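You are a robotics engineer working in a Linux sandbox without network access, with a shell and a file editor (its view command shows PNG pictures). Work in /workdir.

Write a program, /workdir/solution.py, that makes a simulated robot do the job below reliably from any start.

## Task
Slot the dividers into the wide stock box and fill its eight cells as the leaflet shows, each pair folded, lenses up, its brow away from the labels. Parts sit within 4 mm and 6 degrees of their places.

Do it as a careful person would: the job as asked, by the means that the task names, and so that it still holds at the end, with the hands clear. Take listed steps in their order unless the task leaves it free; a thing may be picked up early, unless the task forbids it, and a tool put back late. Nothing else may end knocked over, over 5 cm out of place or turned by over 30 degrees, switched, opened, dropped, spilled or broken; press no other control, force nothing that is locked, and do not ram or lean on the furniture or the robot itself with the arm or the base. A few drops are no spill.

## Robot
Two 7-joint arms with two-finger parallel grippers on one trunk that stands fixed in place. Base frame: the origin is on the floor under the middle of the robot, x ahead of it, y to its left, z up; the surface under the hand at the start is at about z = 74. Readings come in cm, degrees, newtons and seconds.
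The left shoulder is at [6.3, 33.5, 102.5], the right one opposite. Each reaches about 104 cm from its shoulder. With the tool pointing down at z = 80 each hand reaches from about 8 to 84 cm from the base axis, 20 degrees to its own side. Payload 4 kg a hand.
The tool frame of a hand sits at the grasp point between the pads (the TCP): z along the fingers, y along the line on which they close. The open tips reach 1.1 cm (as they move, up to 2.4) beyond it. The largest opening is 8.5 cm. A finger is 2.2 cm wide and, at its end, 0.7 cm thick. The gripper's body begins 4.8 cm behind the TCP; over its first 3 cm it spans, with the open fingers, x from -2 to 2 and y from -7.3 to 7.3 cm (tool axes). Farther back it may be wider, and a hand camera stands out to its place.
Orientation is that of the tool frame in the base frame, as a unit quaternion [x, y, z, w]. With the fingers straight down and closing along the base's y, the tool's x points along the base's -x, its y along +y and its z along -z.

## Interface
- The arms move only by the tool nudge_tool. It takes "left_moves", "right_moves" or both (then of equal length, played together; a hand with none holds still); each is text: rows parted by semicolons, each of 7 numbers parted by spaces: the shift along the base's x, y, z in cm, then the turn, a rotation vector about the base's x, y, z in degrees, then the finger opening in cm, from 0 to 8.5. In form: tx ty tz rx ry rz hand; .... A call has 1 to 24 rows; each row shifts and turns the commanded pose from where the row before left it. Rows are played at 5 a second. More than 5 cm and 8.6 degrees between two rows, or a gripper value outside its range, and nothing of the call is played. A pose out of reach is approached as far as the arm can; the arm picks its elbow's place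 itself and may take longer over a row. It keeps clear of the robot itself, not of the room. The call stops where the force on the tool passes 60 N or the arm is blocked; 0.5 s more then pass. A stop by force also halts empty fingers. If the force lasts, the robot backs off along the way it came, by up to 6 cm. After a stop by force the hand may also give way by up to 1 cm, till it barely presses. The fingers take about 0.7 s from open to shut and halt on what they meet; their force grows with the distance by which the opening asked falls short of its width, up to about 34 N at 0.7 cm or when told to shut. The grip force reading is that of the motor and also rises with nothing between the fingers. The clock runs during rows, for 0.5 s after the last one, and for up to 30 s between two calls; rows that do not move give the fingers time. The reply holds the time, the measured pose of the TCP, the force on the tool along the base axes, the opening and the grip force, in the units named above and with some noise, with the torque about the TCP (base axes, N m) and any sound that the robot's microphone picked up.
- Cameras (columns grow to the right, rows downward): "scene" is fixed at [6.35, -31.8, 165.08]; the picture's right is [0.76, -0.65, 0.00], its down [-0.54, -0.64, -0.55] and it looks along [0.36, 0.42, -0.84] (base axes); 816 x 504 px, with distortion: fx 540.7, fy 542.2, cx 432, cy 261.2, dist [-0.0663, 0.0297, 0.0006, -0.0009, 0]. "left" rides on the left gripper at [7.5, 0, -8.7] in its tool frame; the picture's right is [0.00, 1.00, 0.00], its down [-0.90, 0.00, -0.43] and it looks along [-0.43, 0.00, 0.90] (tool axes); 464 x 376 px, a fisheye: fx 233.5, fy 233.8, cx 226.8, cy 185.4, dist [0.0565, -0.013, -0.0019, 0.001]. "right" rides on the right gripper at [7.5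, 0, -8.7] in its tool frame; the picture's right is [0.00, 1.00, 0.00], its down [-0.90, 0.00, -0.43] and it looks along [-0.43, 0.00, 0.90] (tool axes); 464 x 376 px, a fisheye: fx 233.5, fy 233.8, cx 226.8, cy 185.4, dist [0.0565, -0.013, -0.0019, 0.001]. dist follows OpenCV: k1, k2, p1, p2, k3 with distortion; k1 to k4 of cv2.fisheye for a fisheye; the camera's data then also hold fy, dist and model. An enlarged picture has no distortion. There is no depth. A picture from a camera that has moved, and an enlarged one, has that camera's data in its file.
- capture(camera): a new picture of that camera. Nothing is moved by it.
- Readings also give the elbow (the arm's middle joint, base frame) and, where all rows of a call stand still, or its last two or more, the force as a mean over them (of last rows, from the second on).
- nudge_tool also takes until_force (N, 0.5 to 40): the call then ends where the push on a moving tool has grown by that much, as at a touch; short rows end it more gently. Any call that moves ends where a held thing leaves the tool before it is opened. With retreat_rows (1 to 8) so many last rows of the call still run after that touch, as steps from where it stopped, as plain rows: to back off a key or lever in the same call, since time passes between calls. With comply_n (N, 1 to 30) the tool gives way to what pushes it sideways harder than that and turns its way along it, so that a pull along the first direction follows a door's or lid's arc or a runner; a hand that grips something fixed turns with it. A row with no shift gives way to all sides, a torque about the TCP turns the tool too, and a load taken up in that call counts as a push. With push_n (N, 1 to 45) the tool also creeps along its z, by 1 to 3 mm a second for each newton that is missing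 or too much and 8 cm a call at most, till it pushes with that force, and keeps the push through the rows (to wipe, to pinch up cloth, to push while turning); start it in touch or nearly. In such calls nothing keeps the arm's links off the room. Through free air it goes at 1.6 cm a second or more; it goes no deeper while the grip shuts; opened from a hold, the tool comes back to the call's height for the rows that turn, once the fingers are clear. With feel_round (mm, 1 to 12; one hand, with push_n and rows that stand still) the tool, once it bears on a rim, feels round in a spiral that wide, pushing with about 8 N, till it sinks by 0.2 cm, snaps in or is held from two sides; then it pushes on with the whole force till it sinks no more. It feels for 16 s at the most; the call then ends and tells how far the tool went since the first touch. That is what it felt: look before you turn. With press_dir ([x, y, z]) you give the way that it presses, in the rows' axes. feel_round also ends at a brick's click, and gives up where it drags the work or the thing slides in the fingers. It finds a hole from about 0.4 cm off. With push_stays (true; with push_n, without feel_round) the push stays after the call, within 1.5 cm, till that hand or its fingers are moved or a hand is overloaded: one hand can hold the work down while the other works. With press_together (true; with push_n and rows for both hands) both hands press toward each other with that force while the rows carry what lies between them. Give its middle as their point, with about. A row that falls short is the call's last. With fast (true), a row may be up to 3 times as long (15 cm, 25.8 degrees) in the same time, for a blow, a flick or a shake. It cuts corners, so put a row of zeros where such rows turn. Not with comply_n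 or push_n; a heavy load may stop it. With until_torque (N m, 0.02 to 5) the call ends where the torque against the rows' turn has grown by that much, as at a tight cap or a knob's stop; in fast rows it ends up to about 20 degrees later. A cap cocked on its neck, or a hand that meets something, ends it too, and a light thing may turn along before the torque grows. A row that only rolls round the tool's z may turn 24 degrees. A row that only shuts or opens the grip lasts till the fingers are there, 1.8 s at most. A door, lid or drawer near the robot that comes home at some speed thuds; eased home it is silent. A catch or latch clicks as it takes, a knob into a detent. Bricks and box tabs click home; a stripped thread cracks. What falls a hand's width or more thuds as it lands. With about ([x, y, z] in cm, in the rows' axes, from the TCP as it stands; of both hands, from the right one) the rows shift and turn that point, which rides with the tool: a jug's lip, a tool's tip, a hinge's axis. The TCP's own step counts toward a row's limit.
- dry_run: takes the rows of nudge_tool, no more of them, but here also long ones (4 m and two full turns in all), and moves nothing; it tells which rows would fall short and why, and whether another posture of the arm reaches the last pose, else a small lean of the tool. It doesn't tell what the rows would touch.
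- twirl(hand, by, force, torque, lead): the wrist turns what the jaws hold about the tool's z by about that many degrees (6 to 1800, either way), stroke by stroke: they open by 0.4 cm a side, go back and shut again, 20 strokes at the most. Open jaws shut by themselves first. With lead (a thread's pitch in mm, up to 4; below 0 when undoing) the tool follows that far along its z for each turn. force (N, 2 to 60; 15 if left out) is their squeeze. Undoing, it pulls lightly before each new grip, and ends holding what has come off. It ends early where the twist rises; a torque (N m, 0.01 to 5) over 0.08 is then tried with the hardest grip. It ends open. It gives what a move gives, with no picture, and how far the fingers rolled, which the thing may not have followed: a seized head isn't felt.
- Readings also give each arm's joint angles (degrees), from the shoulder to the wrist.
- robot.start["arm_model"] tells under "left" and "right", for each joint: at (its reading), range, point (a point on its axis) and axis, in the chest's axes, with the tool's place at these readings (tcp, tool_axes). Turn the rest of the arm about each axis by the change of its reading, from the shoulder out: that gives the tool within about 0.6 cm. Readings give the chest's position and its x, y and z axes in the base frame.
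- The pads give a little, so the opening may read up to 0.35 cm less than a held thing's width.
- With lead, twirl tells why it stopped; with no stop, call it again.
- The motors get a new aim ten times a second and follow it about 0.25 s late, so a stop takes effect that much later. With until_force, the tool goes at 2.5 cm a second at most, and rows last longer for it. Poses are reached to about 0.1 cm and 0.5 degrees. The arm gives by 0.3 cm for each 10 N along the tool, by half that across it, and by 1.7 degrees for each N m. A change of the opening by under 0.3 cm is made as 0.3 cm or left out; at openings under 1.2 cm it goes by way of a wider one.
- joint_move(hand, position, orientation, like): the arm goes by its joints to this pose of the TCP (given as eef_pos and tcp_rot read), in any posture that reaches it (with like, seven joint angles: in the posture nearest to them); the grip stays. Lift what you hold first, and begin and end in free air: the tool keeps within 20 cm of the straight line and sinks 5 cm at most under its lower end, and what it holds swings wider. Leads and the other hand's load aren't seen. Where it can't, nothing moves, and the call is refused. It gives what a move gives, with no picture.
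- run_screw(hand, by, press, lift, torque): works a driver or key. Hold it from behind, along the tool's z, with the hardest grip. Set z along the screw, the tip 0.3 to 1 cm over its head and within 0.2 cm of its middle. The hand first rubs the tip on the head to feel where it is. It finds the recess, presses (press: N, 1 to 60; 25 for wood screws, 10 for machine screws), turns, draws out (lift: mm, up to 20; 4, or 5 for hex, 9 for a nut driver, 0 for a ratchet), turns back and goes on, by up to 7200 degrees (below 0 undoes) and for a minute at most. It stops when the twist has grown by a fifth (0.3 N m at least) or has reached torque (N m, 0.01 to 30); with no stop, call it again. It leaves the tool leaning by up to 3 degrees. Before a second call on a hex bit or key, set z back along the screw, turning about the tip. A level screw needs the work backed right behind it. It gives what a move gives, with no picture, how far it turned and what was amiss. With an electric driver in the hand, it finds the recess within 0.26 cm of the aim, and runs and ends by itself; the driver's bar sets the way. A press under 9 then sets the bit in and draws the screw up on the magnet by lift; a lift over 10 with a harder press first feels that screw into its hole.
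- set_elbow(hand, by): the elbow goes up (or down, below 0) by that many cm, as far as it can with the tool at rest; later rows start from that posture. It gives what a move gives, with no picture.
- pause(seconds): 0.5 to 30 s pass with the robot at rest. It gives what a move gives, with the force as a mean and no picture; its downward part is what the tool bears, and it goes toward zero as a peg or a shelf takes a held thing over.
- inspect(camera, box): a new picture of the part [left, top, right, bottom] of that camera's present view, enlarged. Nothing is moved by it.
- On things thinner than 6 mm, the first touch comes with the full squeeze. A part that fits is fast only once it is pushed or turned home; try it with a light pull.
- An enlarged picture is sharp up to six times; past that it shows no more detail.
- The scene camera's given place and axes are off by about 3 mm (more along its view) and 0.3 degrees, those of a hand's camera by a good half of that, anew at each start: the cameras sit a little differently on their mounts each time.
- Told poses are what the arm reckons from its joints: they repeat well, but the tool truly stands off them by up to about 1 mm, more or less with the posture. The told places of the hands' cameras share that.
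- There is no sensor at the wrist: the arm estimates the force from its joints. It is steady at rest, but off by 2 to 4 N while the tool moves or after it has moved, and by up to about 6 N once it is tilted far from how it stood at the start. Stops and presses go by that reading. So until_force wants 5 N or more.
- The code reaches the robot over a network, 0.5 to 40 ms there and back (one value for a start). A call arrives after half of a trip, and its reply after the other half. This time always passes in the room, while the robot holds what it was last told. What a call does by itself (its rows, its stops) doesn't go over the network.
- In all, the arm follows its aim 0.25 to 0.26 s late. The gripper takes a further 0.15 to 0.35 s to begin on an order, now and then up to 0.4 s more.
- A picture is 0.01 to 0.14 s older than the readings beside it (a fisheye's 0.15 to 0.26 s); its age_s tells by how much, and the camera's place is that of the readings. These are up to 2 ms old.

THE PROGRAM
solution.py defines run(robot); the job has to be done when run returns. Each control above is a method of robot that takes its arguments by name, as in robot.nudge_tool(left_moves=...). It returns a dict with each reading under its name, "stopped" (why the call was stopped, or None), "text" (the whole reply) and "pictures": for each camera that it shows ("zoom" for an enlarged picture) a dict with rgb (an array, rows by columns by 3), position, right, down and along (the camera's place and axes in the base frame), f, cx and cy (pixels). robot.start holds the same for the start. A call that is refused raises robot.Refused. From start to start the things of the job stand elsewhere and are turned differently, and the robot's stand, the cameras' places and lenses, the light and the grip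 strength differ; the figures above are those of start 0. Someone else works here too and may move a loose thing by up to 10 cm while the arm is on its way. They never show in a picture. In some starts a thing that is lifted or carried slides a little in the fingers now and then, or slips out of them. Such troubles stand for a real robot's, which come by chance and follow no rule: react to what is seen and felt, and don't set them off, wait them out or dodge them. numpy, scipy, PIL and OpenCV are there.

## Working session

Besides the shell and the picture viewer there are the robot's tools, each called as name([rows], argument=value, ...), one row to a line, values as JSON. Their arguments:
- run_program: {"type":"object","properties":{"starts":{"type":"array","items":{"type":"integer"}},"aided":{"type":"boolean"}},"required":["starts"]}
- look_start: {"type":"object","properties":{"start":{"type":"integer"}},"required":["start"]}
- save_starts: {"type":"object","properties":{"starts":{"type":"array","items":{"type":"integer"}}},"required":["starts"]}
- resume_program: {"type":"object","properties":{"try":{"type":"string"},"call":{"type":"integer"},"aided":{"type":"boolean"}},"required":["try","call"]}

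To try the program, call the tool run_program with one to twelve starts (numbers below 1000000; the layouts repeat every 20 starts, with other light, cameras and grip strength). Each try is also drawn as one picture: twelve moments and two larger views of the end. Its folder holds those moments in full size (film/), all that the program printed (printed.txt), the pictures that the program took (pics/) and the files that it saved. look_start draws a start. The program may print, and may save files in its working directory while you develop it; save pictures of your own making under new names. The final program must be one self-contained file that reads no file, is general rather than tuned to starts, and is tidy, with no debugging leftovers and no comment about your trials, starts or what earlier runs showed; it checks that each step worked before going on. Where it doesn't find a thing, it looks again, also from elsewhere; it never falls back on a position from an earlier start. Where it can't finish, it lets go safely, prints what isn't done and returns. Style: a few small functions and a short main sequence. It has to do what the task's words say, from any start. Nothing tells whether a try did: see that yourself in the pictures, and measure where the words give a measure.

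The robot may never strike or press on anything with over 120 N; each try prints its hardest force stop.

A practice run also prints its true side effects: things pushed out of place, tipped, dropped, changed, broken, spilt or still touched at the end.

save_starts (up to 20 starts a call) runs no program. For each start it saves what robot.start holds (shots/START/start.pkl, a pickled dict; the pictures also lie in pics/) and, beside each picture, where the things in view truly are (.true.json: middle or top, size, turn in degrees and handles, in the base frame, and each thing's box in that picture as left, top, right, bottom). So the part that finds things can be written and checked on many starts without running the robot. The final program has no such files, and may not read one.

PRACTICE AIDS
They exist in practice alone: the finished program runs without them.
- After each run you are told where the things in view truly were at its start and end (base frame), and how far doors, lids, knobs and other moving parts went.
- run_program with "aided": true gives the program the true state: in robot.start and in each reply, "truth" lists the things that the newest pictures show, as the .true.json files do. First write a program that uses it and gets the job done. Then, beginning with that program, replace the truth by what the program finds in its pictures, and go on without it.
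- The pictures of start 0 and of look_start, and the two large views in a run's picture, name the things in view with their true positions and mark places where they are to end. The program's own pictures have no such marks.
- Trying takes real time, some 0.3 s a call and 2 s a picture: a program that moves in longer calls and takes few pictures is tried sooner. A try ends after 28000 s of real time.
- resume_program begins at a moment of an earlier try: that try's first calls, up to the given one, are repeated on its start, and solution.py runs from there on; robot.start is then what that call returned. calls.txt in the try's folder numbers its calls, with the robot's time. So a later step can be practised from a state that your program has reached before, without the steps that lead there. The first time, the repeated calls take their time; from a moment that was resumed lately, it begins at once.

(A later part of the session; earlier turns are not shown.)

```bash
cd /workdir; cat src/b_vision.py
```

```text
# ---------------------------------------------------------------- pictures

class View:
    """A fisheye picture with the pose of its camera."""

    def __init__(self, picture, camera):
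        self.camera, self.eye = camera, camera[:3, 3]
        self.focus = np.array([picture['f'], picture['fy']])
        self.centre = np.array([picture['cx'], picture['cy']]) - 0.5
        self.bend = [*picture['dist'][::-1], 1]
        self.log = np.log(cv2.GaussianBlur(np.asarray(picture['rgb'], np.float32), (0, 0), 0.6) + 8)
        gripper = (self.log.max(2) < 4.4) & (self.log[..., 0] - self.log[..., 2] < 0.15)
        self.clear = 1 - cv2.dilate(gripper.astype(np.float32), np.ones((3, 3)))

    def project(self, points):
        p = apply(inv(self.camera), points)
        r = norm(p[..., :2], axis=-1, keepdims=True) + 1e-9
        angle = np.arctan2(r, p[..., 2:])
        return p[..., :2] / r * angle * np.polyval(self.bend, angle ** 2) * self.focus + self.centre

    def rays(self, pixels):
        p = (pixels - self.centre) / self.focus
        table = np.linspace(0, 1.5, 300)
        angle = np.interp(norm(p, axis=1, keepdims=True), table * np.polyval(self.bend, table ** 2), table)
        return np.c_[unit(p) * np.sin(angle), np.cos(angle)] @ self.camera[:3, :3].T

    def ground(self, rays, z):
        return self.eye + rays[:, :3] * (z - self.eye[2]) / np.minimum(rays[:, 2:3], -0.05)

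    def sample(self, image, points):
        pixels = self.project(points).astype(np.float32).reshape(len(points), -1, 2)
        return cv2.remap(image, pixels, None, cv2.INTER_LINEAR).reshape(points.shape[:-1] + image.shape[2:])

    def shows(self, points):
        return self.sample(self.clear, points) > 0.9

    def tint(self, colour):
        """Mask of the pixels that have this frame colour."""
        u, v = self.log[..., 0] - self.log[..., 1], self.log[..., 1] - self.log[..., 2]
        tests = {'red': (u, u - 0.8 * v), 'yellow': (v - 1.3 * u, 4 * u), 'blue': (-v, -v - 0.5 * u),
                 'green': (0.7 * v - 0.85 * u, 4 * v, 0.25 - 2.5 * u)}[colour]
        return ((np.min(tests, axis=0) > 0.25) & (self.log.max(2) > 3.7)).astype(np.float32)


# ---------------------------------------------------------------- seeing the box and the dividers

STEP = 0.025


def cross_sections(view, T, model, shifts):
    """The colours across each piece of a model, and whether the picture shows them."""
    points = apply(T, model[:, None, None, :3] + model[:, None, None, 6:9] * shifts[:, None, None] +
                   model[:, None, None, 3:6] * np.linspace(-1, 1, 5)[:, None])
    return view.sample(view.log, points).mean(2), view.shows(points).all(2)


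def stripe_response(view, T, model, reach):
    """How much each piece looks like the middle of a lit top face, for sideways shifts up to reach."""
    n, pad = int(reach / STEP), 24
    shifts = np.arange(-n - pad, n + pad + 1) * STEP
    colour, shown = cross_sections(view, T, model, shifts)
    edge = norm(np.roll(colour, -2, 1) - np.roll(colour, 2, 1), axis=2) * shown
    light, half = colour.mean(2), np.round(model[:, 9:] / 2 / STEP).astype(int)

    def at(image, shift):
        return np.take_along_axis(image, np.arange(pad, pad + 2 * n + 1) + shift, 1)
    lit = at(light, 0 * half) > np.minimum(at(light, -half - 5), at(light, half + 5))
    return np.sqrt(at(edge, -half) * at(edge, half)) * lit, shifts[pad:-pad]


def brink_response(view, T, model, reach, side):
    """The same for a view from one side, where only the step from the shaded face to the lit top is clear."""
    shifts = np.arange(-int(reach / STEP), int(reach / STEP) + 1) * STEP
    (top, shown), (face, _), (lower, _) = (cross_sections(view, T, model, shifts + side * y) for y in (0.09, 0.21, 0.5))
    return np.minimum((top - face).mean(2), (top - lower).mean(2)).clip(0) * shown, shifts


def match_stripes(view, T, model, reach):
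    """Model points, the pixels at which they show, and weighted picture directions across their stripes."""
    response, shifts = stripe_response(view, T, model, reach)
    best, peak = response.argmax(1), response.max(1)
    good = (peak > 0.04) & (best > 0) & (best < len(shifts) - 1)
    if not good.any():
        return np.zeros((1, 3)), np.zeros((1, 2)), np.zeros((1, 2))
    near = (np.maximum(response - 0.7 * peak[:, None], 0) * (abs(shifts - shifts[best, None]) < 0.13))[good]
    model = model[good]
    seen = model[:, :3] + model[:, 6:9] * (near @ shifts / near.sum(1))[:, None]
    pixels, along, across = (view.project(apply(T, seen + 0.1 * d)) for d in (0, model[:, 3:6], model[:, 6:9]))
    normal = unit(along - pixels)[:, ::-1] * [1, -1]
    per_cm = 10 * abs(((across - pixels) * normal).sum(1))
    return model[:, :3], pixels, normal * (np.minimum(peak[good] / 0.12, 1) / np.maximum(per_cm, 10))[:, None]


def fit_stripes(view, T, model, spread, reaches):
    """The pose near T at which a model of thin faces best explains the picture."""
    v, spread = np.zeros(6), np.array(spread)
    for reach in reaches:
        points, pixels, normal = match_stripes(view, T @ offset(v * spread), model, reach)

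        def misfit(v):
            r = ((view.project(apply(T @ offset(v * spread), points)) - pixels) * normal).sum(1) / (0.13 * reach)
            return np.r_[np.sign(r) * np.sqrt(2 * np.log1p(r * r / 2)), v]
        v = least_squares(misfit, np.zeros(6), max_nfev=30, xtol=1e-4, ftol=1e-4).x
    return T @ offset(v * spread)


def camera_from_pads(view, tool):
    """The camera's true pose, from where it sees the wide-open finger pads against a light ground."""
    ground = np.median(view.sample(view.log, apply(tool, [[0, y, 1.1] for y in range(-3, 4)]))[:, 0])
    view.log, view.clear[:] = np.maximum(view.log[..., [0, 0, 0]], ground - 0.4), 1
    seen = fit_stripes(view, tool, PADS, [0.22] * 3 + [0.1] * 3, (0.8, 0.3, 0.15))
    return tool @ inv(seen) @ view.camera


def fit_box(view, T, tops, reaches=(0.6, 0.3, 0.2), rise=0.01):
    """The share of the visible rim that is confirmed, and the pose of the box with these tops of walls and dividers."""
    T = fit_stripes(view, T, tops, [1, 1, rise, 0.01, 0.01, 3], reaches)
    confirmed = stripe_response(view, T, RIM, 0.12)[0].max(1) > 0.05
    return confirmed.sum() / max(view.shows(apply(T, RIM[:, :3])).sum(), 0.4 * len(RIM)), T


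def plan_view(view, T, half, step):
    """The picture laid flat on the xy plane of T, rows along x; the last channel tells where it shows that plane."""
    x, y = np.meshgrid(*[np.arange(-half, half + step / 2, step)] * 2, indexing='ij')
    return view.sample(np.dstack([view.log, view.clear]), apply(T, np.stack([x, y, 0 * x], -1)))


def turned(plan, angle):
    """A plan view in axes that are turned by this angle about its middle."""
    middle = (len(plan) - 1) / 2
    return cv2.warpAffine(plan, cv2.getRotationMatrix2D((middle, middle), -angle, 1), plan.shape[:2])


def ridges(plan, gap, slack):
    """From 0 to 1: how much a plan view is lighter than on both sides, this many pixels away along y."""
    light, shown = plan[..., 0] + plan[..., 1] + plan[..., 2], plan[..., 3] > 0.9
    sides = np.maximum(np.roll(light, gap, 1), np.roll(light, -gap, 1))
    shown = shown & np.roll(shown, gap, 1) & np.roll(shown, -gap, 1)
    return cv2.dilate(np.clip((light - sides) / 0.36, 0, 1) * shown, np.ones((1, slack)))


def search_box(view, around, tops):
    """Like fit_box, from afar: looks for four light wall tops round a warm-coloured floor."""
    half, step = 45, 0.2
    whole, found = plan_view(view, around, half, step), []
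    for yaw in np.arange(-39, 40, 1.5):
        plan = turned(whole, yaw)
        sides = cv2.blur(ridges(plan, 3, 5), (1, 110))
        ends = cv2.blur(ridges(plan.transpose(1, 0, 2), 4, 5).T, (160, 1))
        warm = np.clip(plan[..., 0] - plan[..., 2], 0, 0.5) * plan[..., 3]
        beside = cv2.blur(warm, (40, 110))
        score = (np.roll(sides, 84, 1) + np.roll(sides, -84, 1) + np.roll(ends, 60, 0) + np.roll(ends, -60, 0) +
                 6 * (cv2.blur(warm, (160, 110)) - np.maximum(np.roll(beside, 120, 1), np.roll(beside, -120, 1))))
        x, y = np.array(np.unravel_index(score.argmax(), score.shape)) * step - half
        found.append((score.max(), around @ frame(yaw=yaw) @ frame(x, y)))
    T = best_of(found)[1]
    return best_of(fit_box(view, T @ frame(y=y), tops, (0.9, 0.5, 0.25), 0.3) for y in (0, -1.4, 1.4))


def search_dividers(views, around, length):
    """Rough poses of standing dividers, the clearest first: light lines of this length on which two views agree."""
    half, step = 60, 0.1
    plans, found, n = [plan_view(view, around, half, step) for view in views], [], round(length / step)
    for yaw in np.arange(-9, 10, 1.5):
        once = twice = np.float32(0)
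        for lines in (ridges(turned(plan, yaw), 4, 3) for plan in plans):
            once, twice = np.maximum(once, lines), np.maximum(twice, np.minimum(once, lines))
        beyond = cv2.blur(twice, (1, 30))
        score = cv2.blur(twice, (1, n)) - 0.25 * (np.roll(beyond, n // 2 + 18, 0) + np.roll(beyond, -n // 2 - 18, 0))
        for peak in np.argwhere((score > 0.5) & (score == cv2.dilate(score, np.ones((n, 15))))):
            found.append((score[tuple(peak)], around @ frame(yaw=yaw) @ frame(*peak * step - half)))
    kept = []
    for _, T in sorted(found, key=lambda f: -f[0]):
        if all(norm(difference(K, T)[:2] / [length / 2, 2.4]) > 1 for K in kept):
            kept.append(T)
    return kept


def sight_plane(view, T, length, low, high):
    """The plane through the camera and a divider's top, which is sought between y = low and y = high."""
    model = stripe([length / 2, 0, 0], [-length / 2, 0, 0], 0.3)
    aside, reach = apply(inv(T), view.eye)[1], max(-low, high)
    response, shifts = (stripe_response(view, T, model, reach) if abs(aside) < 4 else
                        brink_response(view, T, model, reach, np.sign(aside)))
    a, b = (ends.ravel() for ends in np.meshgrid(*[np.flatnonzero((shifts >= low) & (shifts <= high))] * 2))
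    columns = np.round(a[:, None] + (b - a)[:, None] * (model[:, 0] / length + 0.5)).astype(int)
    lines = np.tanh(response / 0.2)[np.arange(len(model)), columns]
    best = lines.sum(1).argmax()
    if np.sum(lines[best] > 0.2) < 0.65 * max(view.shows(apply(T, model[:, :3])).sum(), 0.5 * length):
        raise Failed('no divider to be seen there')
    ends = apply(T, [[-length / 2, shifts[a[best]], 0], [length / 2, shifts[b[best]], 0]])
    normal = unit(np.cross(*(ends - view.eye)))
    return np.r_[normal, -normal @ view.eye]


def divider_in_planes(T, length, planes):
    """The pose of a divider near T whose top lies in both planes."""
    local = np.array(planes) @ T
    ends = apply(T, [[x, *np.linalg.solve(local[:, 1:3], -local[:, 3] - local[:, 0] * x)]
                     for x in (-length / 2, length / 2)])
    x, y, z = unit(ends[1] - ends[0])
    return frame(*ends.mean(0), np.degrees(np.arctan2(y, x)), -np.degrees(np.arcsin(z)))


def divider_shift(view, T, length):
    """How far a divider lies along the x of T, from where the step between its face and its top ends."""
    x, face = np.arange(-10, 7, STEP), 0.15 * np.sign(apply(inv(T), view.eye)[1])
    points = [[(length / 2 + shift, face * (depth > 0), -depth) for depth in (0, 0.45, 0.8, 1.2)] for shift in x]
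    colour = view.sample(view.log, apply(T, points))
    step = (colour[:, 0] - colour[:, 1]).mean(1)
    usual = np.median(step[x < -5])
    end = x[np.cumsum((step > 0.45 * usual) - 0.75).argmax()]
    edge = norm(ndimage.gaussian_filter1d(colour, 2, axis=0, order=1), axis=2).mean(1) * (abs(x - end) < 0.7)
    if usual < 0.05 or abs(end) > 6.5 or edge.max() < 0.006:
        raise Failed('its end does not show')
    return np.average(x, weights=np.maximum(edge - 0.6 * edge.max(), 0))


# ---------------------------------------------------------------- seeing the glasses

def best_of(scored):
    return max(scored, key=lambda item: item[0], default=(0, None))


def outline(view, colour):
    """The border of all that has this colour: rows of a ray and the outward direction across it."""
    mask = view.tint(colour)
    border = np.r_[np.argwhere(np.diff(mask, axis=0)) + [0.5, 0], np.argwhere(np.diff(mask, axis=1)) + [0, 0.5]]
    slopes = [ndimage.map_coordinates(s, border.T, order=1) for s in np.gradient(cv2.GaussianBlur(mask, (0, 0), 1))]
    rays = view.rays(border[:, ::-1])
    return np.c_[rays, unit(view.rays((border - unit(np.transpose(slopes)))[:, ::-1]) - rays)]


def wire_gaps(view, border, T, kind):
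    """For each border ray: the ball that would make it, the outward direction, the gap that way and the distance."""
    balls = WIRES[kind]
    eye, rays, out = apply(inv(T), view.eye), border[:, :3] @ T[:3, :3], border[:, 3:] @ T[:3, :3]
    near = cKDTree(unit(balls[:, :3] - eye)).query(rays - out * 0.22 / norm(eye), 6)[1]
    aside = balls[near, :3] + balls[near, 3:4] * out[:, None] - eye
    aside -= (aside * rays[:, None]).sum(2, keepdims=True) * rays[:, None]
    best = np.arange(len(rays)), norm(aside, axis=2).argmin(1)
    return balls[near[best], :3], out, (aside[best] * out).sum(1), norm(aside[best], axis=1)


def fit_pair(view, border, name, T, spread, reach):
    """A score from 0 to 1 and the pose near T at which the pair's outline follows the border."""
    colour, kind = name
    border = border[wire_gaps(view, border, T, kind)[3] < 1.5 * reach]
    if len(border) < 60:
        return 0, T
    border = border[::len(border) // 500 + 1]
    v, prior = np.zeros(6), np.diag(np.array(spread, float) ** -2)
    for near in np.maximum(reach * 0.8 ** np.arange(14), 0.2):
        points, out, gap, distance = wire_gaps(view, border, T @ offset(v), kind)
        slope = np.c_[out, np.radians(np.cross(points, out))]
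        weight = 200 / len(border) / near ** 2 / (1 + (distance / near) ** 4)
        v -= 1.3 * np.linalg.solve(prior + slope.T @ (slope * weight[:, None]), prior @ v + slope.T @ (gap * weight))
    T = T @ offset(v)
    explained = np.mean(np.exp(-(wire_gaps(view, border, T, kind)[3] / 0.25) ** 2))
    front = apply(T, WIRES[kind][WIRES[kind][:, 4] > 0, :3])
    covered = view.sample(view.tint(colour), front)
    covered = covered.sum() / max(np.maximum(view.shows(front), covered).sum(), 0.6 * len(front))
    dark = np.mean(view.sample(view.log, apply(T, LENSES)).max(1) < 3.9)
    doubt = 0.4 if abs(unit(view.eye - T[:3, 3]) @ T[:3, 2]) > 0.5 else 0.8
    return explained * covered * (1 if (dark > 0.3) == (kind == 'sunglasses') else doubt), T


def pair_guesses(view, border, z):
    """Poses to start from, for each patch of the border that is about as long as a pair."""
    points = view.ground(border, z)[:, :2]
    points = points[norm(points - view.eye[:2], axis=1) < 32]
    cells = tuple(np.round((points - view.eye[:2]) / 0.4).astype(int).T + 82)
    grid = np.zeros((165, 165), bool)
    grid[cells] = True
    labels = ndimage.label(ndimage.binary_dilation(grid))[0][cells]
    for patch in (points[labels == label] for label in np.flatnonzero(np.bincount(labels) > 60)):
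        axes = np.linalg.eigh(np.cov(patch.T))[1]
        low, high = np.percentile(patch @ axes, [1, 99], axis=0)
        if 8 < high[1] - low[1] < 18:
            yaw = np.degrees(np.arctan2(axes[1, 0], axes[0, 0]))
            for flip, pitch in product((0, 180), (0, 66, 180, -70)):
                yield frame(*axes @ (low + high) / 2, z, yaw + flip, pitch) @ RESTING


def search_pair(view, name, z, *starts):
    """Like fit_pair, for the best of all that the view shows at about this height."""
    border = outline(view, name[0])
    score, T = best_of(fit_pair(view, border, name, T, [1.5, 1.5, 1, 5, 20, 10], 1.5)
                       for T in (*starts, *pair_guesses(view, border, z)))
    return fit_pair(view, border, name, T, [0.5, 0.5, 0.5, 5, 10, 5], 0.5) if score else (0, None)
```

```bash
cd /workdir; cat src/c_robot.py
```

```text
# ---------------------------------------------------------------- moving

WIDE, PAIR_OPENING, DIVIDER_OPENING, LIFT = 8.5, 5.7, 1.4, 7.8
CAMERA = frame(7.5, 0, -8.7)


class Hand:
    """An arm with its gripper and its camera."""

    def __init__(self, robot, name):
        self.robot, self.name, self.side = robot, name, 1 if name == 'left' else -1
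        self.opening, self.source = WIDE, None
        self.read(robot.start)
        camera = np.eye(4)
        camera[:3] = np.transpose([robot.start['pictures'][name][k] for k in ('right', 'down', 'along', 'position')])
        self.mount = inv(self.pose) @ camera

    def read(self, reply):
        self.pose = frame(*reply[self.name + '_eef_pos'])
        self.pose[:3, :3] = Rotation.from_quat(reply[self.name + '_tcp_rot']).as_matrix()
        self.width, self.joints = reply[self.name + '_gripper_width'], reply[self.name + '_joint angles']

    def view(self):
        return View(self.robot.capture(camera=self.name)['pictures'][self.name], self.pose @ self.mount)

    def wrist(self, T):
        """The wrist's distance and bearing from the shoulder, and the tool's twist from that bearing."""
        x, y, z = apply(T, [0, 0, -31]) - [6.3, 33.5 * self.side, 102.5]
        bearing = np.degrees(np.arctan2(y, x))
        return norm([x, y, z]), bearing, (yaw_of(T @ DOWN) - bearing + 180) % 360 - 180

    def swing(self, T):
        """Goes to T by the joints, into a posture with the elbow up and the wrist unwound."""
        _, bearing, twist = self.wrist(T)
        like = np.array([-bearing * self.side, 30, 0, 90, 0, 60, -twist * self.side])
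        self.read(self.robot.joint_move(hand=self.name, position=T[:3, 3].tolist(), like=like.tolist(),
                                        orientation=Rotation.from_matrix(T[:3, :3]).as_quat().tolist()))

    def raise_elbow(self):
        if not -30 < self.joints[2] < 40:
            self.read(self.robot.set_elbow(hand=self.name, by=20))

    def rows(self, A, B, step):
        """Rows from A to B that turn the tool the way round that the wrist allows."""
        spin = np.radians([0, 0, sum(self.wrist(B)[1:]) - sum(self.wrist(A)[1:])])
        rest = (Rotation.from_matrix(B[:3, :3] @ A[:3, :3].T) * Rotation.from_rotvec(-spin)).as_rotvec()
        shift = B[:3, 3] - A[:3, 3]
        n = int(max(norm(shift) / step, np.degrees(norm(spin) + norm(rest)) / 8)) + 1
        turns = [Rotation.from_rotvec(rest * t) * Rotation.from_rotvec(spin * t) for t in np.linspace(0, 1, n + 1)]
        return [[*shift / n, *(b * a.inv()).as_rotvec(degrees=True)] for a, b in zip(turns, turns[1:])]

    def play(self, rows, **limits):
        for i in range(0, len(rows), 24):
            text = '; '.join(' '.join(f'{v:.4f}' for v in (*row, self.opening)) for row in rows[i:i + 24])
            reply = self.robot.nudge_tool(**{self.name + '_moves': text}, **limits)
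            self.read(reply)
            if reply['stopped']:
                return False
        return True

    def go(self, *poses, step=4.0, **limits):
        """Moves through these poses and tells whether it came to the last one without a stop."""
        rows = [row for A, B in zip((self.pose, *poses), poses) for row in self.rows(A, B, step)]
        return self.play(rows, **limits) and norm(self.pose[:3, 3] - poses[-1][:3, 3]) < 0.5

    def move(self, *poses, step=4.0):
        """Moves through free air and comes to rest."""
        if not self.go(*poses, poses[-1], step=step):
            raise Failed(f'the {self.name} hand was stopped on its way')

    def feel(self, *poses):
        """Goes down through these poses till it bears on something; returns the height that is left."""
        for _ in range(3):
            before = self.pose[2, 3]
            if self.go(*poses, step=0.8, until_force=7) or before - self.pose[2, 3] < 0.15:
                break
            poses = [T for T in poses if T[2, 3] < self.pose[2, 3] + 0.05] or poses[-1:]
            if self.pose[2, 3] - poses[-1][2, 3] < 0.5:
                break
        return self.pose[2, 3] - poses[-1][2, 3]

    def grip(self, opening):
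        self.opening = opening
        self.play([[0] * 6] * 3)

    def take(self, narrowest, widest):
        self.grip(0)
        if not narrowest < self.width < widest:
            raise Failed('the fingers did not close on it')
        self.source = self.pose

    def let_go(self):
        """Opens just enough and backs out along the fingers."""
        self.source = None
        if not self.opening:
            self.grip(max(self.width + 0.55, DIVIDER_OPENING))
        if self.pose[2, 3] < TABLE + LIFT + 2:
            back = self.pose @ frame(z=-4)
            self.go(back, up(back, 4), step=2)

    def put_back(self):
        """Returns what the fingers still hold to where it was taken, and lets go."""
        if self.source is not None:
            self.grip(0)
            if self.width > 0.1:
                over = up(self.source, LIFT)
                self.go(up(self.pose, max(0, over[2, 3] - self.pose[2, 3])), over)
                self.feel(self.source)
        self.let_go()


class Bench:
    """The two hands, of which one works at a time, and what they have seen."""

    def __init__(self, robot):
        self.hands = [Hand(robot, 'right'), Hand(robot, 'left')]
        self.hand, self.box, self.tops, self.views = self.hands[0], None, RIM, []
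        self.seen, self.spares, self.spots = {}, {}, []

    def allows(self, hand, *poses):
        """Whether the hand reaches these poses and stays away from where the other one waits."""
        for T in poses:
            stretch, _, twist = hand.wrist(T)
            if not (27 < stretch < 71.8 and abs(twist) < 160 and hand.side * (inv(self.box) @ T)[1, 3] > -22.5):
                return False
        return True

    def rise(self, hand, height):
        if hand.pose[2, 3] < height - 2:
            hand.move(up(hand.pose, height - hand.pose[2, 3]), step=2)

    def park(self, hand):
        self.rise(hand, self.box[2, 3] + 8)
        y = apply(self.box, [38 - self.box[0, 3], 42 * hand.side, 0])[1]
        hand.move(up(hand.pose, max(0, self.box[2, 3] + 14 - hand.pose[2, 3])), frame(38, y, self.box[2, 3] + 20) @ DOWN)

    def travel(self, hand, opening, *poses, height=8.0):
        """Goes up to this height over the rim, across to the first pose and on through the others."""
        if hand is not self.hand:
            self.park(self.hand)
            self.hand = hand
        height += self.box[2, 3]
        self.rise(hand, height)
        hand.raise_elbow()
        hand.opening = opening
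        hand.move(*(up(T, height - T[2, 3]) for T in (hand.pose, poses[0]) if T[2, 3] < height - 0.5), *poses)

    def look(self, T, aside=0.0, height=21.0, hands=None):
        """A view from above T, heading along its x; the camera leans where the arm would not reach otherwise."""
        options = []
        for hand, lean, roll in product(hands or self.hands, (0, 15, -15, 30, 45), (0, 15, -15)):
            eye = frame(*T[:3, 3], yaw_of(T)) @ frame(-height * np.tan(np.radians(lean)), aside, height)
            tool = eye @ frame(roll=roll - np.degrees(aside / height)) @ frame(pitch=-14 - lean) @ DOWN @ inv(CAMERA)
            if self.allows(hand, tool):
                options.append((-abs(lean) - 0.8 * abs(roll) - 10 * (hand is not self.hand), (hand, tool)))
        if not options:
            raise Failed('no hand can look there')
        hand, tool = best_of(options)[1]
        self.travel(hand, WIDE, tool)
        return self.glance()

    def glance(self):
        """A view from where the working hand is; over the box it also updates the box's pose."""
        view = self.hand.view()
        x, y, z = apply(inv(self.box), view.eye)
        if abs(x) < 16 and abs(y) < 15.7 and z > 13:
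            support, T = fit_box(view, self.box, self.tops)
            if support < 0.6:
                support, T = search_box(view, self.box, self.tops)
            if support > 0.8:
                self.box = T
        return view

    def find_box(self):
        for x, y, z in ((43, 17, 104), (50, 17, 110), (43, 32, 110)):
            for hand in self.hands:
                hand.swing(frame(x, y * hand.side, z, pitch=-12) @ DOWN)
                hand.grip(WIDE)
            around = frame(x, 0, TABLE + RIM_OVER_TABLE)
            support, T = best_of(search_box(hand.view(), around, RIM) for hand in self.hands)
            if support > 0.8:
                self.box = T
                return self.park(self.hands[1])
        raise Failed('the box is not to be seen')

    def calibrate(self):
        """Finds how each camera sits on its hand, with the box's floor as the ground for the finger pads."""
        for hand in self.hands:
            view = self.look(self.box @ frame(9, 4 * hand.side), height=20, hands=[hand])
            hand.mount = inv(hand.pose) @ camera_from_pads(view, hand.pose)
            support, T = fit_box(hand.view(), self.box, RIM, rise=0.5)
            if support < 0.8:
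                raise Failed(f'the {hand.name} camera does not confirm the box')
            self.box = T

    def survey(self):
        """Looks over the whole table, each time from other places."""
        shift = np.random.default_rng().uniform(-4, 4, 2) if self.views else (0, 0)
        self.views = []
        for y, x in ((28, 2), (42, 2), (42, 16), (28, 16), (0, 16), (0, 2), (-28, 2), (-28, 16), (-42, 16), (-42, 2)):
            with suppress(Failed):
                self.views.append(self.look(self.box @ frame(x + shift[0], y + shift[1] * (abs(y) < 40)), height=24))
```

```bash
cd /workdir; cat src/d_steps.py; cat dev/debug.py
```

```text
# ---------------------------------------------------------------- the dividers

ATTEMPTS = 7
FINGERTIP = frame(z=-2.4)


def in_box(bench, T):
    return np.all(abs((inv(bench.box) @ T)[:2, 3]) < (13.2, 17.7))


def next_spare(bench, kind):
    """The rough pose of the divider of this kind that stands nearest to the box."""
    around = bench.box @ frame(z=DIVIDER_HEIGHT - RIM_OVER_BOARD, yaw=yaw_of(SEATS[kind, 'middle']))
    if not bench.spares.get(kind):
        if kind in bench.spares:
            bench.survey()
        found = [T for T in search_dividers(bench.views, around, DIVIDER_LENGTH[kind]) if not in_box(bench, T)]
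        bench.spares[kind] = sorted(found[:4], key=lambda T: norm(difference(around, T)[:2]))
    if not bench.spares[kind]:
        raise Failed('none is to be seen')
    return bench.spares[kind].pop(0)


def plan_divider(bench, kind, T, seat):
    """A hand, which way round it faces along the divider, and its grasp, clear of the crossing dividers."""
    options = []
    shifts = (0, -3, 3, -6) if kind == 'brown' else (-2.2, 2.7, -6, 6, -9)
    for hand, yaw, shift, pitch in product(bench.hands, (0, 180), shifts, (15, 5, 25, 35)):
        facing, grasp = frame(yaw=yaw), frame(shift, 0, -2, pitch=-pitch) @ DOWN @ FINGERTIP
        poses = [up(place @ facing @ grasp, height) for place in (T, seat) for height in (0, LIFT)]
        if bench.allows(hand, *poses):
            twist = max(abs(hand.wrist(P)[2]) for P in poses)
            options.append((-abs(shift) - abs(pitch - 15) / 8 - twist / 40 - (hand is not bench.hand), (hand, facing, grasp)))
    if not options:
        raise Failed('no hand reaches both it and its place')
    return best_of(options)[1]


def stands_at(T, place, length):
    """Whether both ends of a divider are where they would be in this place."""
    ends = apply(inv(place) @ T, [[-length / 2, 0, 0.15], [length / 2, 0, 0.15]])
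    return np.all(abs(ends[:, 1:]) < (0.45, 0.75))


def locate_divider(bench, kind, T, hand):
    """The pose of the divider near T, from one view beside it and one straight over it."""
    length, inside, y = DIVIDER_LENGTH[kind], in_box(bench, T), (inv(bench.box) @ T)[1, 3]
    open_side = -bench.box[:3, 0] if kind == 'white' else bench.box[:3, 1] * (-1 if inside and y < -5 else 1)
    side, hands, slack = np.sign(T[:3, 1] @ open_side), None if inside else [hand], 0.6 if inside else 1.1
    for aside, height in ((10, 20), (8, 19), (12, 23)):
        with suppress(Failed):
            beside = bench.look(T @ frame(0 if inside else length / 2), side * aside, height, hands)
            planes = [sight_plane(beside, T, length, *sorted([slack * side, -2.0 * side])),
                      sight_plane(bench.look(T, 0, height, hands), T, length, -slack, slack)]
            found = divider_in_planes(T, length, planes)
            if inside:
                return found
            top = bench.box[2, 3] - RIM_OVER_BOARD + DIVIDER_HEIGHT
            level = divider_in_planes(T, length, [planes[1], (0, 0, 1, -top)])
            if stands_at(found, level, length):
                found = level
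            if -1.5 < found[2, 3] - top < 2.5:
                return found @ frame(divider_shift(beside, found, length))
    raise Failed('it does not stand where it was')


def take_divider(bench, hand, T, grasp):
    """Lifts the divider and returns the grasp as it came about."""
    tool = T @ grasp
    bench.travel(hand, DIVIDER_OPENING, up(tool, 7), up(tool, 3))
    if hand.feel(up(tool, 2.8), tool) > 1.25:
        raise Failed('the fingers did not come down beside it')
    hand.take(0.1, 0.6)
    hand.move(up(hand.source, LIFT), step=2)
    return inv(T) @ hand.source


def insert_divider(bench, kind, place, facing, grasp):
    """Lets the end that hangs lower in first, leans it on its wall, and levels the other end in."""
    hand, tilt, shift = bench.hand, np.degrees(1.7 / DIVIDER_LENGTH[kind]), (grasp @ inv(FINGERTIP))[0, 3]
    low = -np.sign(shift if abs(shift) > 1 else facing[0, 0])
    short = 0.4 if place in ('left', 'right') else -0.2  # next to a wall the fingers need the room over the rim
    hand.move(up(bench.box @ SEATS[kind, place] @ facing @ grasp, LIFT - 0.4))
    bench.glance()
    foot = bench.box @ SEATS[kind, place] @ facing @ frame(z=-DIVIDER_HEIGHT)
    way = [foot @ frame(low * x, 0, z, pitch=low * pitch) @ frame(z=DIVIDER_HEIGHT) @ grasp for x, z, pitch in (
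        (-0.2, 6.5, tilt), (-0.2, 3.25, tilt), (0.2, 3.25, tilt), (0.2, 2.3, 0), (0.1, 2, 0), (0.1, short, 0))]
    hand.move(way[0])
    if hand.feel(*way) + short > 0.9 or hand.width < 0.1:
        raise Failed('it did not go down')
    hand.let_go()


def slot_divider(bench, kind, place):
    """Brings a divider to its seat and measures that it stands there."""
    T = rack = None
    for _ in range(ATTEMPTS):
        try:
            rough, T = next_spare(bench, kind) if T is None else T, None
            hand, facing, grasp = plan_divider(bench, kind, rough, bench.box @ SEATS[kind, place])
            T = locate_divider(bench, kind, rough @ facing, hand) @ facing
            if stands_at(T, bench.box @ SEATS[kind, place], DIVIDER_LENGTH[kind]):
                ends = apply(SEATS[kind, place], np.outer([-0.45, 0.45], [DIVIDER_LENGTH[kind], 0, 0]))
                bench.tops = np.vstack([bench.tops, stripe(*ends, 0.3)])
                return
            rack = rack if in_box(bench, T) else T
            grasp = take_divider(bench, hand, T @ facing, grasp)
            T, hand.source = rack, rack @ facing @ grasp
            insert_divider(bench, kind, place, facing, grasp)
            T = bench.box @ SEATS[kind, place]
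        except Failed as failure:
            print(f'{place} {kind} divider: {failure}')
            bench.hand.put_back()
    raise Failed(f'the {place} {kind} divider is not in its place')


# ---------------------------------------------------------------- the glasses

TIP, DEPTH, JAW, CARRY = 2.05, 0.8, PAIR_OPENING / 2, 4.8
# Pad, rib, links and body with camera, in the tool's axes: x from, x to, |y| from, |y| to, and z of the front face.
GRIPPER = np.array([(-1.1, 1.1, JAW, JAW + 0.75, TIP), (-0.75, 0.75, JAW, JAW + 1, TIP - 0.6),
                    (-2, 2, JAW, JAW + 3, TIP - 4.9), (-4.5, 10, -4.5, 4.5, -6.8)])
CORNERS = np.array([(x, y * side, part[4]) for part in GRIPPER[2:] for x in part[:2] for y in part[2:4] for side in (1, -1)] +
                   [(x, y, -31) for x in (-5, 5) for y in (-5, 5)])


def distances(tool, points):
    """How far each point stays from the gripper as it comes in along its fingers to this pose."""
    x, y, z = apply(inv(tool), points).T[:, :, None]
    sides = GRIPPER[:, 0] - x, x - GRIPPER[:, 1], GRIPPER[:, 2] - abs(y), abs(y) - GRIPPER[:, 3], z - GRIPPER[:, 4]
    return np.max(sides, axis=0).min(1)


def crowding(bench, tool):
    """A cost for tilting the tool and for coming near the table, the cells' walls or the leaflet behind the racks."""
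    tool = inv(bench.box) @ tool
    x, y, z = apply(tool, CORNERS).T
    walls = WALLS[norm(WALLS - tool[:3, 3], axis=1) < 13]
    room = min(distances(tool, walls).min(initial=1) - 0.15, z.min() + RIM_OVER_BOARD - 0.5)
    leaflet = np.minimum(x - 26 - z / 2, (30 - abs(y)) / 2).max().clip(0, 5)
    return np.degrees(np.arccos(min(1, -tool[2, 2]))) / 20 + shortage(room) + leaflet / 2


def shortage(room):
    return 8 * max(0.15 - room, 0) + 60 * max(-0.15 - room, 0)


def pair_grasps(T, kind):
    """Costs and ways to take one lens between the nose gap and the outer rim, leaning away from the end of the cell."""
    lying = 15 * round(pitch_of(T) / 15)
    for side, x, lean, pitch, flip in product((1, -1), (-1.3, -0.8, -1.7), (9.5, 4, 15), range(-60, 61, 15), (0, 180)):
        depth = DEPTH - 0.9 * abs(np.sin(np.radians(pitch)) * np.cos(np.radians(lying)))
        grasp = (frame(x, 3.4 * side, 0.45, roll=lean * side - 2) @ frame(pitch=pitch - lying) @ frame(yaw=flip) @
                 DOWN @ frame(z=depth - TIP))
        room = (distances(grasp, WIRES[kind][:, :3]) - WIRES[kind][:, 3]).min()
        yield shortage(room + 0.15) + 0.6 * (x != -1.3) + (lean != 9.5), grasp


def resting_places(bench, T, kind):
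    """Where to put down a pair that cannot go to its cell in one grasp: on a spot that was freed, or righted in place."""
    spots = [frame(*S[:3, 3], yaw_of(bench.box)) for S in bench.spots[:4]]
    balls = WIRES[kind]
    if abs(pitch_of(T)) > 35 and not in_box(bench, T):
        spots.append(frame(*T[:2, 3], (apply(T, balls[:, :3])[:, 2] - balls[:, 3]).min() + PAIR_HEIGHT, yaw_of(T)))
    for pitch in (0, 25, 90 * np.sign(pitch_of(T))):
        lying = frame(pitch=pitch) @ RESTING
        height = (balls[:, 3] - apply(lying, balls[:, :3])[:, 2]).max() - PAIR_HEIGHT
        yield [spot @ frame(z=height) @ lying for spot in spots]


def plan_pair(bench, name, T, view, tried):
    """A hand, a grasp and a resting place for a pair; the place is None where it can go straight to its cell."""
    border = np.vstack([outline(view, colour) for colour in ROWS])
    others = view.ground(border[wire_gaps(view, border, T, name[1])[3] > 0.6], T[2, 3] + 0.4)
    others = others[norm(others - T[:3, 3], axis=1) < 12]
    picks = []
    for cost, grasp in pair_grasps(T, name[1]):
        cost += crowding(bench, T @ grasp) + min(np.sum(distances(T @ grasp, others) < 0.2) / 5, 4)
        cost += sum(norm(difference(grasp, old) / [1, 1, 1, 20, 20, 500]) < 0.3 for old in tried)
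        picks += [(cost + abs(hand.wrist(T @ grasp)[2]) / 150 + 0.3 * (hand is not bench.hand), hand, grasp)
                  for hand in bench.hands if cost < 12 and bench.allows(hand, T @ grasp, up(T @ grasp, LIFT))]
    for places in ([None], *resting_places(bench, T, name[1])):
        options = []
        for (cost, hand, grasp), place in product(picks, places):
            tool = (bench.box @ CELLS[name] if place is None else place) @ grasp
            if bench.allows(hand, tool, up(tool, LIFT)) and (crowded := crowding(bench, tool)) < 4:
                options.append((-cost - crowded - abs(hand.wrist(tool)[2]) / 150, (hand, grasp, place)))
        if options:
            return best_of(options)[1]
    raise Failed('no hand can take it where it lies')


def places_to_look(bench, name):
    """Where a pair was last seen, then where the survey shows one like it, then where a new survey does."""
    if name in bench.seen:
        yield bench.seen.pop(name)
    for again in (False, True):
        if again:
            bench.survey()
        found = [search_pair(view, name, bench.box[2, 3] - RIM_OVER_BOARD + PAIR_HEIGHT) for view in bench.views]
        while (best := best_of(found))[0] > 0.3:
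            yield best[1]
            found = [(score, T) for score, T in found if score and norm(difference(T, best[1])[:3]) > 4]


def locate_pair(bench, name):
    """The pose of a pair, measured from straight above it, and that view."""
    for T in places_to_look(bench, name):
        for height in (21, 20, 19):
            with suppress(Failed):
                view = bench.look(frame(*T[:3, 3], yaw_of(bench.box)), height=height)
                score, found = search_pair(view, name, T[2, 3], T)
                if score < 0.4:
                    break
                moved, T = norm(found[:3, 3] - T[:3, 3]), found
                if moved < 1.5 and score > 0.65:
                    bench.seen[name] = T
                    return T, view
    raise Failed('it is not to be seen')


def confirm_pair(hand, name, T):
    """The pose of a pair from close by; it has to be where it was seen from above."""
    view = hand.view()
    score, found = fit_pair(view, outline(view, name[0]), name, T, [0.3, 0.3, 0.1, 2, 4, 3], 0.6)
    if score < 0.45 or norm(difference(T, found)[:3]) > 0.6:
        raise Failed('it has moved')
    return found


def take_pair(bench, hand, name, T, grasp):
    bench.travel(hand, PAIR_OPENING, T @ grasp @ frame(z=-7), T @ grasp @ frame(z=-2.8))
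    T = confirm_pair(hand, name, T)
    if hand.feel(T @ grasp @ frame(z=-2.6), T @ grasp) > 0.4:
        raise Failed('the fingers did not come down beside its lens')
    confirm_pair(hand, name, T)
    hand.take(4.3, 5.5)
    hand.move(up(hand.pose, bench.box[2, 3] + CARRY - T[2, 3]), step=2)


def held_grasps(view, hand, name, grasp):
    """The grasp as the camera shows it, and the same with the pair's sag between the pads partly left uncorrected."""
    border, pads = outline(view, name[0]), frame(z=TIP - DEPTH)
    starts = [hand.pose @ pads @ frame(pitch=sag) @ inv(grasp @ pads) for sag in (0, 20, -20, 45, -45)]
    score, T = best_of(fit_pair(view, border, name, T, [0.5, 0.3, 0.5, 5, 15, 5], 0.7) for T in starts)
    actual = inv(T) @ hand.pose if score > 0.4 else grasp
    sag = difference(grasp, actual)[4]
    return [actual @ pads @ frame(pitch=-sag * share) @ inv(pads) for share in (0, 0.5, 1)]


def set_pair_down(bench, name, grasp, place):
    """Lowers the held pair by touch into its cell, or onto a resting place."""
    hand = bench.hand
    for _ in range(3):
        target = bench.box @ CELLS[name] if place is None else place
        over = up(target @ grasp, bench.box[2, 3] + CARRY - target[2, 3])
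        hand.move(up(hand.pose, max(0, over[2, 3] - hand.pose[2, 3])), over)
        grasps = held_grasps(bench.glance(), hand, name, grasp)
        target = bench.box @ CELLS[name] if place is None else place
        tool = min((target @ actual for actual in grasps), key=lambda T: crowding(bench, T))
        hand.move(up(tool, 5.5))
        if hand.feel(up(tool, 5.3), up(tool, -0.1)) < (0.8 if place is None else 1.5):
            bench.seen[name] = target
            return hand.let_go()
    raise Failed('it did not go down')


def is_home(T, cell, slack):
    error = difference(cell, T)
    return norm(error[:3] * [1, 1, 0.5]) < slack and norm(error[3:]) < 16 * slack


def fill_cell(bench, name):
    """Brings a pair to its cell until it is measured to lie there; tells whether it does."""
    tried = []
    for attempt in range(ATTEMPTS):
        try:
            T, view = locate_pair(bench, name)
            if is_home(T, bench.box @ CELLS[name], 0.25 if attempt in (1, 2) else 0.33):
                return True
            hand, grasp, place = plan_pair(bench, name, T, view, tried)
            tried.append(grasp)
            take_pair(bench, hand, name, T, grasp)
            set_pair_down(bench, name, grasp, place)
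            bench.spots = [S for S in bench.spots if place is None or norm(difference(S, place)[:2]) > 4]
            if not in_box(bench, T) and abs(pitch_of(T)) < 10:
                bench.spots.append(T)
        except Failed as failure:
            print(f'{" ".join(name)}: {failure}')
            bench.hand.put_back()
    return False


# ---------------------------------------------------------------- the job

def do_job(bench):
    bench.find_box()
    bench.calibrate()
    bench.survey()
    for kind, place in SEATS:
        slot_divider(bench, kind, place)
    for kind in COLUMNS:
        for name in [(colour, kind) for colour in ROWS if not fill_cell(bench, (colour, kind))]:
            fill_cell(bench, name)
    missing = [' '.join(name) for name in CELLS if not fill_cell(bench, name)]
    if missing:
        raise Failed('not in their cells: ' + ', '.join(missing))


def run(robot):
    bench = Bench(robot)
    try:
        do_job(bench)
        print('Done: all dividers and all pairs are in their places.')
    except (Failed, robot.Refused) as failure:
        print(f'The box is not finished: {failure}.')
    with suppress(Failed, robot.Refused):
        bench.hand.put_back()
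        if bench.box is not None:
            bench.park(bench.hand)


# ======== development wrapper
import builtins, pickle, time, traceback
class D: pass
def print(*a): builtins.print('%6.1f' % D.t, *a, file=D.out, flush=True)
def _f(a, n=2): return '[' + ' '.join('%.*f' % (n, v) for v in np.ravel(a)) + ']'
class _Robot:
    def __init__(s, r): s.r, s.start, s.Refused, s.n = r, r.start, r.Refused, 0
    def __getattr__(s, n):
        def f(**k):
            r = getattr(s.r, n)(**k); s.n += 1; D.t = r.get('t', D.t); D.calls = s.n
            if n == 'capture':
                pic = dict(r['pictures'][k['camera']]); pic['png'] = cv2.imencode('.png', pic.pop('rgb')[:, :, ::-1])[1]
                D.truth = r.get('truth') or []
                h = [h for h in D.bench.hands if h.name == k['camera']][0]
                tag = [f.name for f in traceback.extract_stack() if f.name not in ('f', 'view', 'glance', 'look', 'g', '<genexpr>', 'best_of')][-1]
                D.log.append(dict(tag=tag, cur=D.cur, hand=h.name, pic=pic, tool=h.pose.copy(), mount=h.mount.copy(), box=D.bench.box, width=h.width, truth=D.truth, t=D.t, call=s.n))
                _note()
            else:
                D.reply = r
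                if D.bench.box is not None: D.el = max(D.el, apply(inv(D.bench.box), r['left_elbow'])[1])
                h = D.bench.hand.name
                if r['stopped']: print('    stop call', s.n, h, r[h + '_eef_pos'], 'F', r[h + '_ft_force'], 'w', r[h + '_gripper_width'], r['stopped'][11:60])
            return r
        return f
def _true(name, near):
    l = sorted([t for t in D.truth if t['name'] == name], key=lambda t: norm(np.array(t['centre']) - near))
    return l[0] if l else None
def _note():
    for t in D.truth:
        if t['name'] == 'wide stock box': D.box = frame(*t['centre'][:2], 78.4, (t['yaw'] + 45) % 90 - 45)
        if 'glasses' in t['name']:
            o = D.known.get(t['name'])
            if o and t['name'] != D.cur and norm(np.subtract(o['centre'], t['centre'])) > 0.25: print('  TRUTH moved', t['name'], o['centre'], t['centre'], t['yaw'], t['tilt'])
            D.known[t['name']] = t
def _boxerr(): return _f(difference(D.box, D.bench.box)[[0, 1, 2, 5]]) if any(t['name'] == 'wide stock box' for t in D.truth) else ''
def _pairerr(name, T):
    t = _true(' '.join(name), T[:3, 3])
    if t is None: return ''
    return 'err ' + _f(np.r_[T[:3, 3] - t['centre'], (yaw_of(T) - t['yaw'] - 90 + 180) % 360 - 180]) + ' tilt %.0f/%.0f' % (np.degrees(np.arccos(T[2, 2])), t['tilt'])
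def _wrap(owner, name, after=None, before=None):
    old = owner[name] if isinstance(owner, dict) else getattr(owner, name)
    def g(*a, **k):
        if before: before(*a, **k)
        r = old(*a, **k)
        if after: after(r, *a, **k)
        return r
    owner.__setitem__(name, g) if isinstance(owner, dict) else setattr(owner, name, g)
_G = globals()
def _cur(c): D.cur = c; print('==', c, 'call', D.calls)
def _div(T, bench, kind, rough, hand):
    t = _true(kind + ' divider', T[:3, 3] - [0, 0, 2.1]); s = ''
    if t: s = 'err ' + _f(apply(inv(T), np.add(t['centre'], [0, 0, 2.1]))) + ' true top %.1f tilt %d' % (t['foot_top_z'][1], t['tilt'])
    E = inv(bench.box) @ T
    print('  divider at', _f(E[:3, 3]), 'yaw %.1f pitch %.1f' % (yaw_of(E), pitch_of(E)), 'from rough', _f(difference(rough, T)[:3]), s, 'box', _boxerr())
def _loc(r, bench, name):
    print('  located score %.2f' % D.score, 'to cell', _f(difference(bench.box @ CELLS[name], r[0])), _pairerr(name, r[0]), 'box', _boxerr())
def _fitbox(r, view, T, *a, **k):
    D.log[-1]['support'] = r[0]
    if r[0] < 0.85 and D.bench.box is not None: print('    box support %.2f' % r[0], D.log[-1]['tag'], len(D.log) - 1)
def _score(r, *a): D.score = r[0]
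def _best(r, *a): D.best = r
def _held(r, view, hand, name, grasp):
    print('  held score %.2f' % D.best[0], _f(difference(grasp, r[0])), 'w', hand.width, _pairerr(name, hand.pose @ inv(r[0])), 'box', _boxerr())
def _feel(r, hand, *p):
    if abs(r) > 0.15: print('    feel left %.2f' % r, 'w', hand.width)
def _go(r, hand, *p, **k):
    if not r and not D.reply['stopped']: print('    SHORT', hand.name, _f(hand.pose[:3, 3]), _f(p[-1][:3, 3]), _f(hand.joints, 0), _f(hand.wrist(p[-1]), 0), D.reply['text'][:300])
def _plan(r, bench, name, T, *a):
    print('  plan', r[0].name, 'grasp', _f((r[1] @ frame(z=TIP - DEPTH))[:3, 3]), 'axis', _f(r[1][:3, 2]), 'flip', r[1][0, 0] < 0, 'place', None if r[2] is None else (_f((inv(bench.box) @ r[2])[:3, 3]), round(pitch_of(r[2]))))
_wrap(_G, 'slot_divider', before=lambda b, k, p: _cur(k + ' divider ' + p))
_wrap(_G, 'fill_cell', before=lambda b, n: _cur(' '.join(n)))
_wrap(_G, 'locate_divider', _div)
_wrap(_G, 'stands_at', lambda r, T, P, L: abs(difference(P, T)[1]) < 2 and print('    ends', _f(apply(inv(P) @ T, [[-L / 2, 0, 0], [L / 2, 0, 0]])[:, 1:]), r))
_wrap(_G, 'plan_divider', lambda r, *a: print('  plan', r[0].name, 'yaw', round(yaw_of(r[1])), 'grasp', _f(r[2][:3, 3])))
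_wrap(_G, 'locate_pair', _loc)
_wrap(_G, 'plan_pair', _plan)
_wrap(_G, 'fit_box', _fitbox)
_wrap(_G, 'fit_pair', _score)
_wrap(_G, 'best_of', _best)
_wrap(_G, 'held_grasps', _held)
_wrap(_G, 'confirm_pair', lambda r, h, n, T: print('  confirm %.2f' % D.score, _f(difference(T, r)), _pairerr(n, r)))
_wrap(Hand, 'feel', _feel)
_wrap(Hand, 'go', _go)
_wrap(Bench, 'find_box', lambda r, b: print('box', _f(b.box[:3, 3]), '%.1f' % yaw_of(b.box), _boxerr()))
_wrap(Bench, 'calibrate', lambda r, b: print('calibrated', _f(b.box[:3, 3]), '%.1f' % yaw_of(b.box), _boxerr()))
_wrap(Bench, 'survey', lambda r, b: print('survey', len(b.views)))
_wrap(Bench, '__init__', lambda r, b, robot: setattr(D, 'bench', b))
_run = run
def run(robot):
    D.out, D.t, D.log, D.truth, D.known, D.cur, D.box, D.el, D.calls = open('out.txt', 'w'), 0, [], [], {}, None, None, 0, 0
    t0, c0 = time.time(), time.process_time()
    try: _run(_Robot(robot))
    except Exception: print(traceback.format_exc())
    finally:
        print('real %.0f cpu %.0f calls %d pics %d elbow %.0f' % (time.time() - t0, time.process_time() - c0, D.calls, len(D.log), D.el))
        pickle.dump(D.log, open('log.pkl', 'wb'))
```

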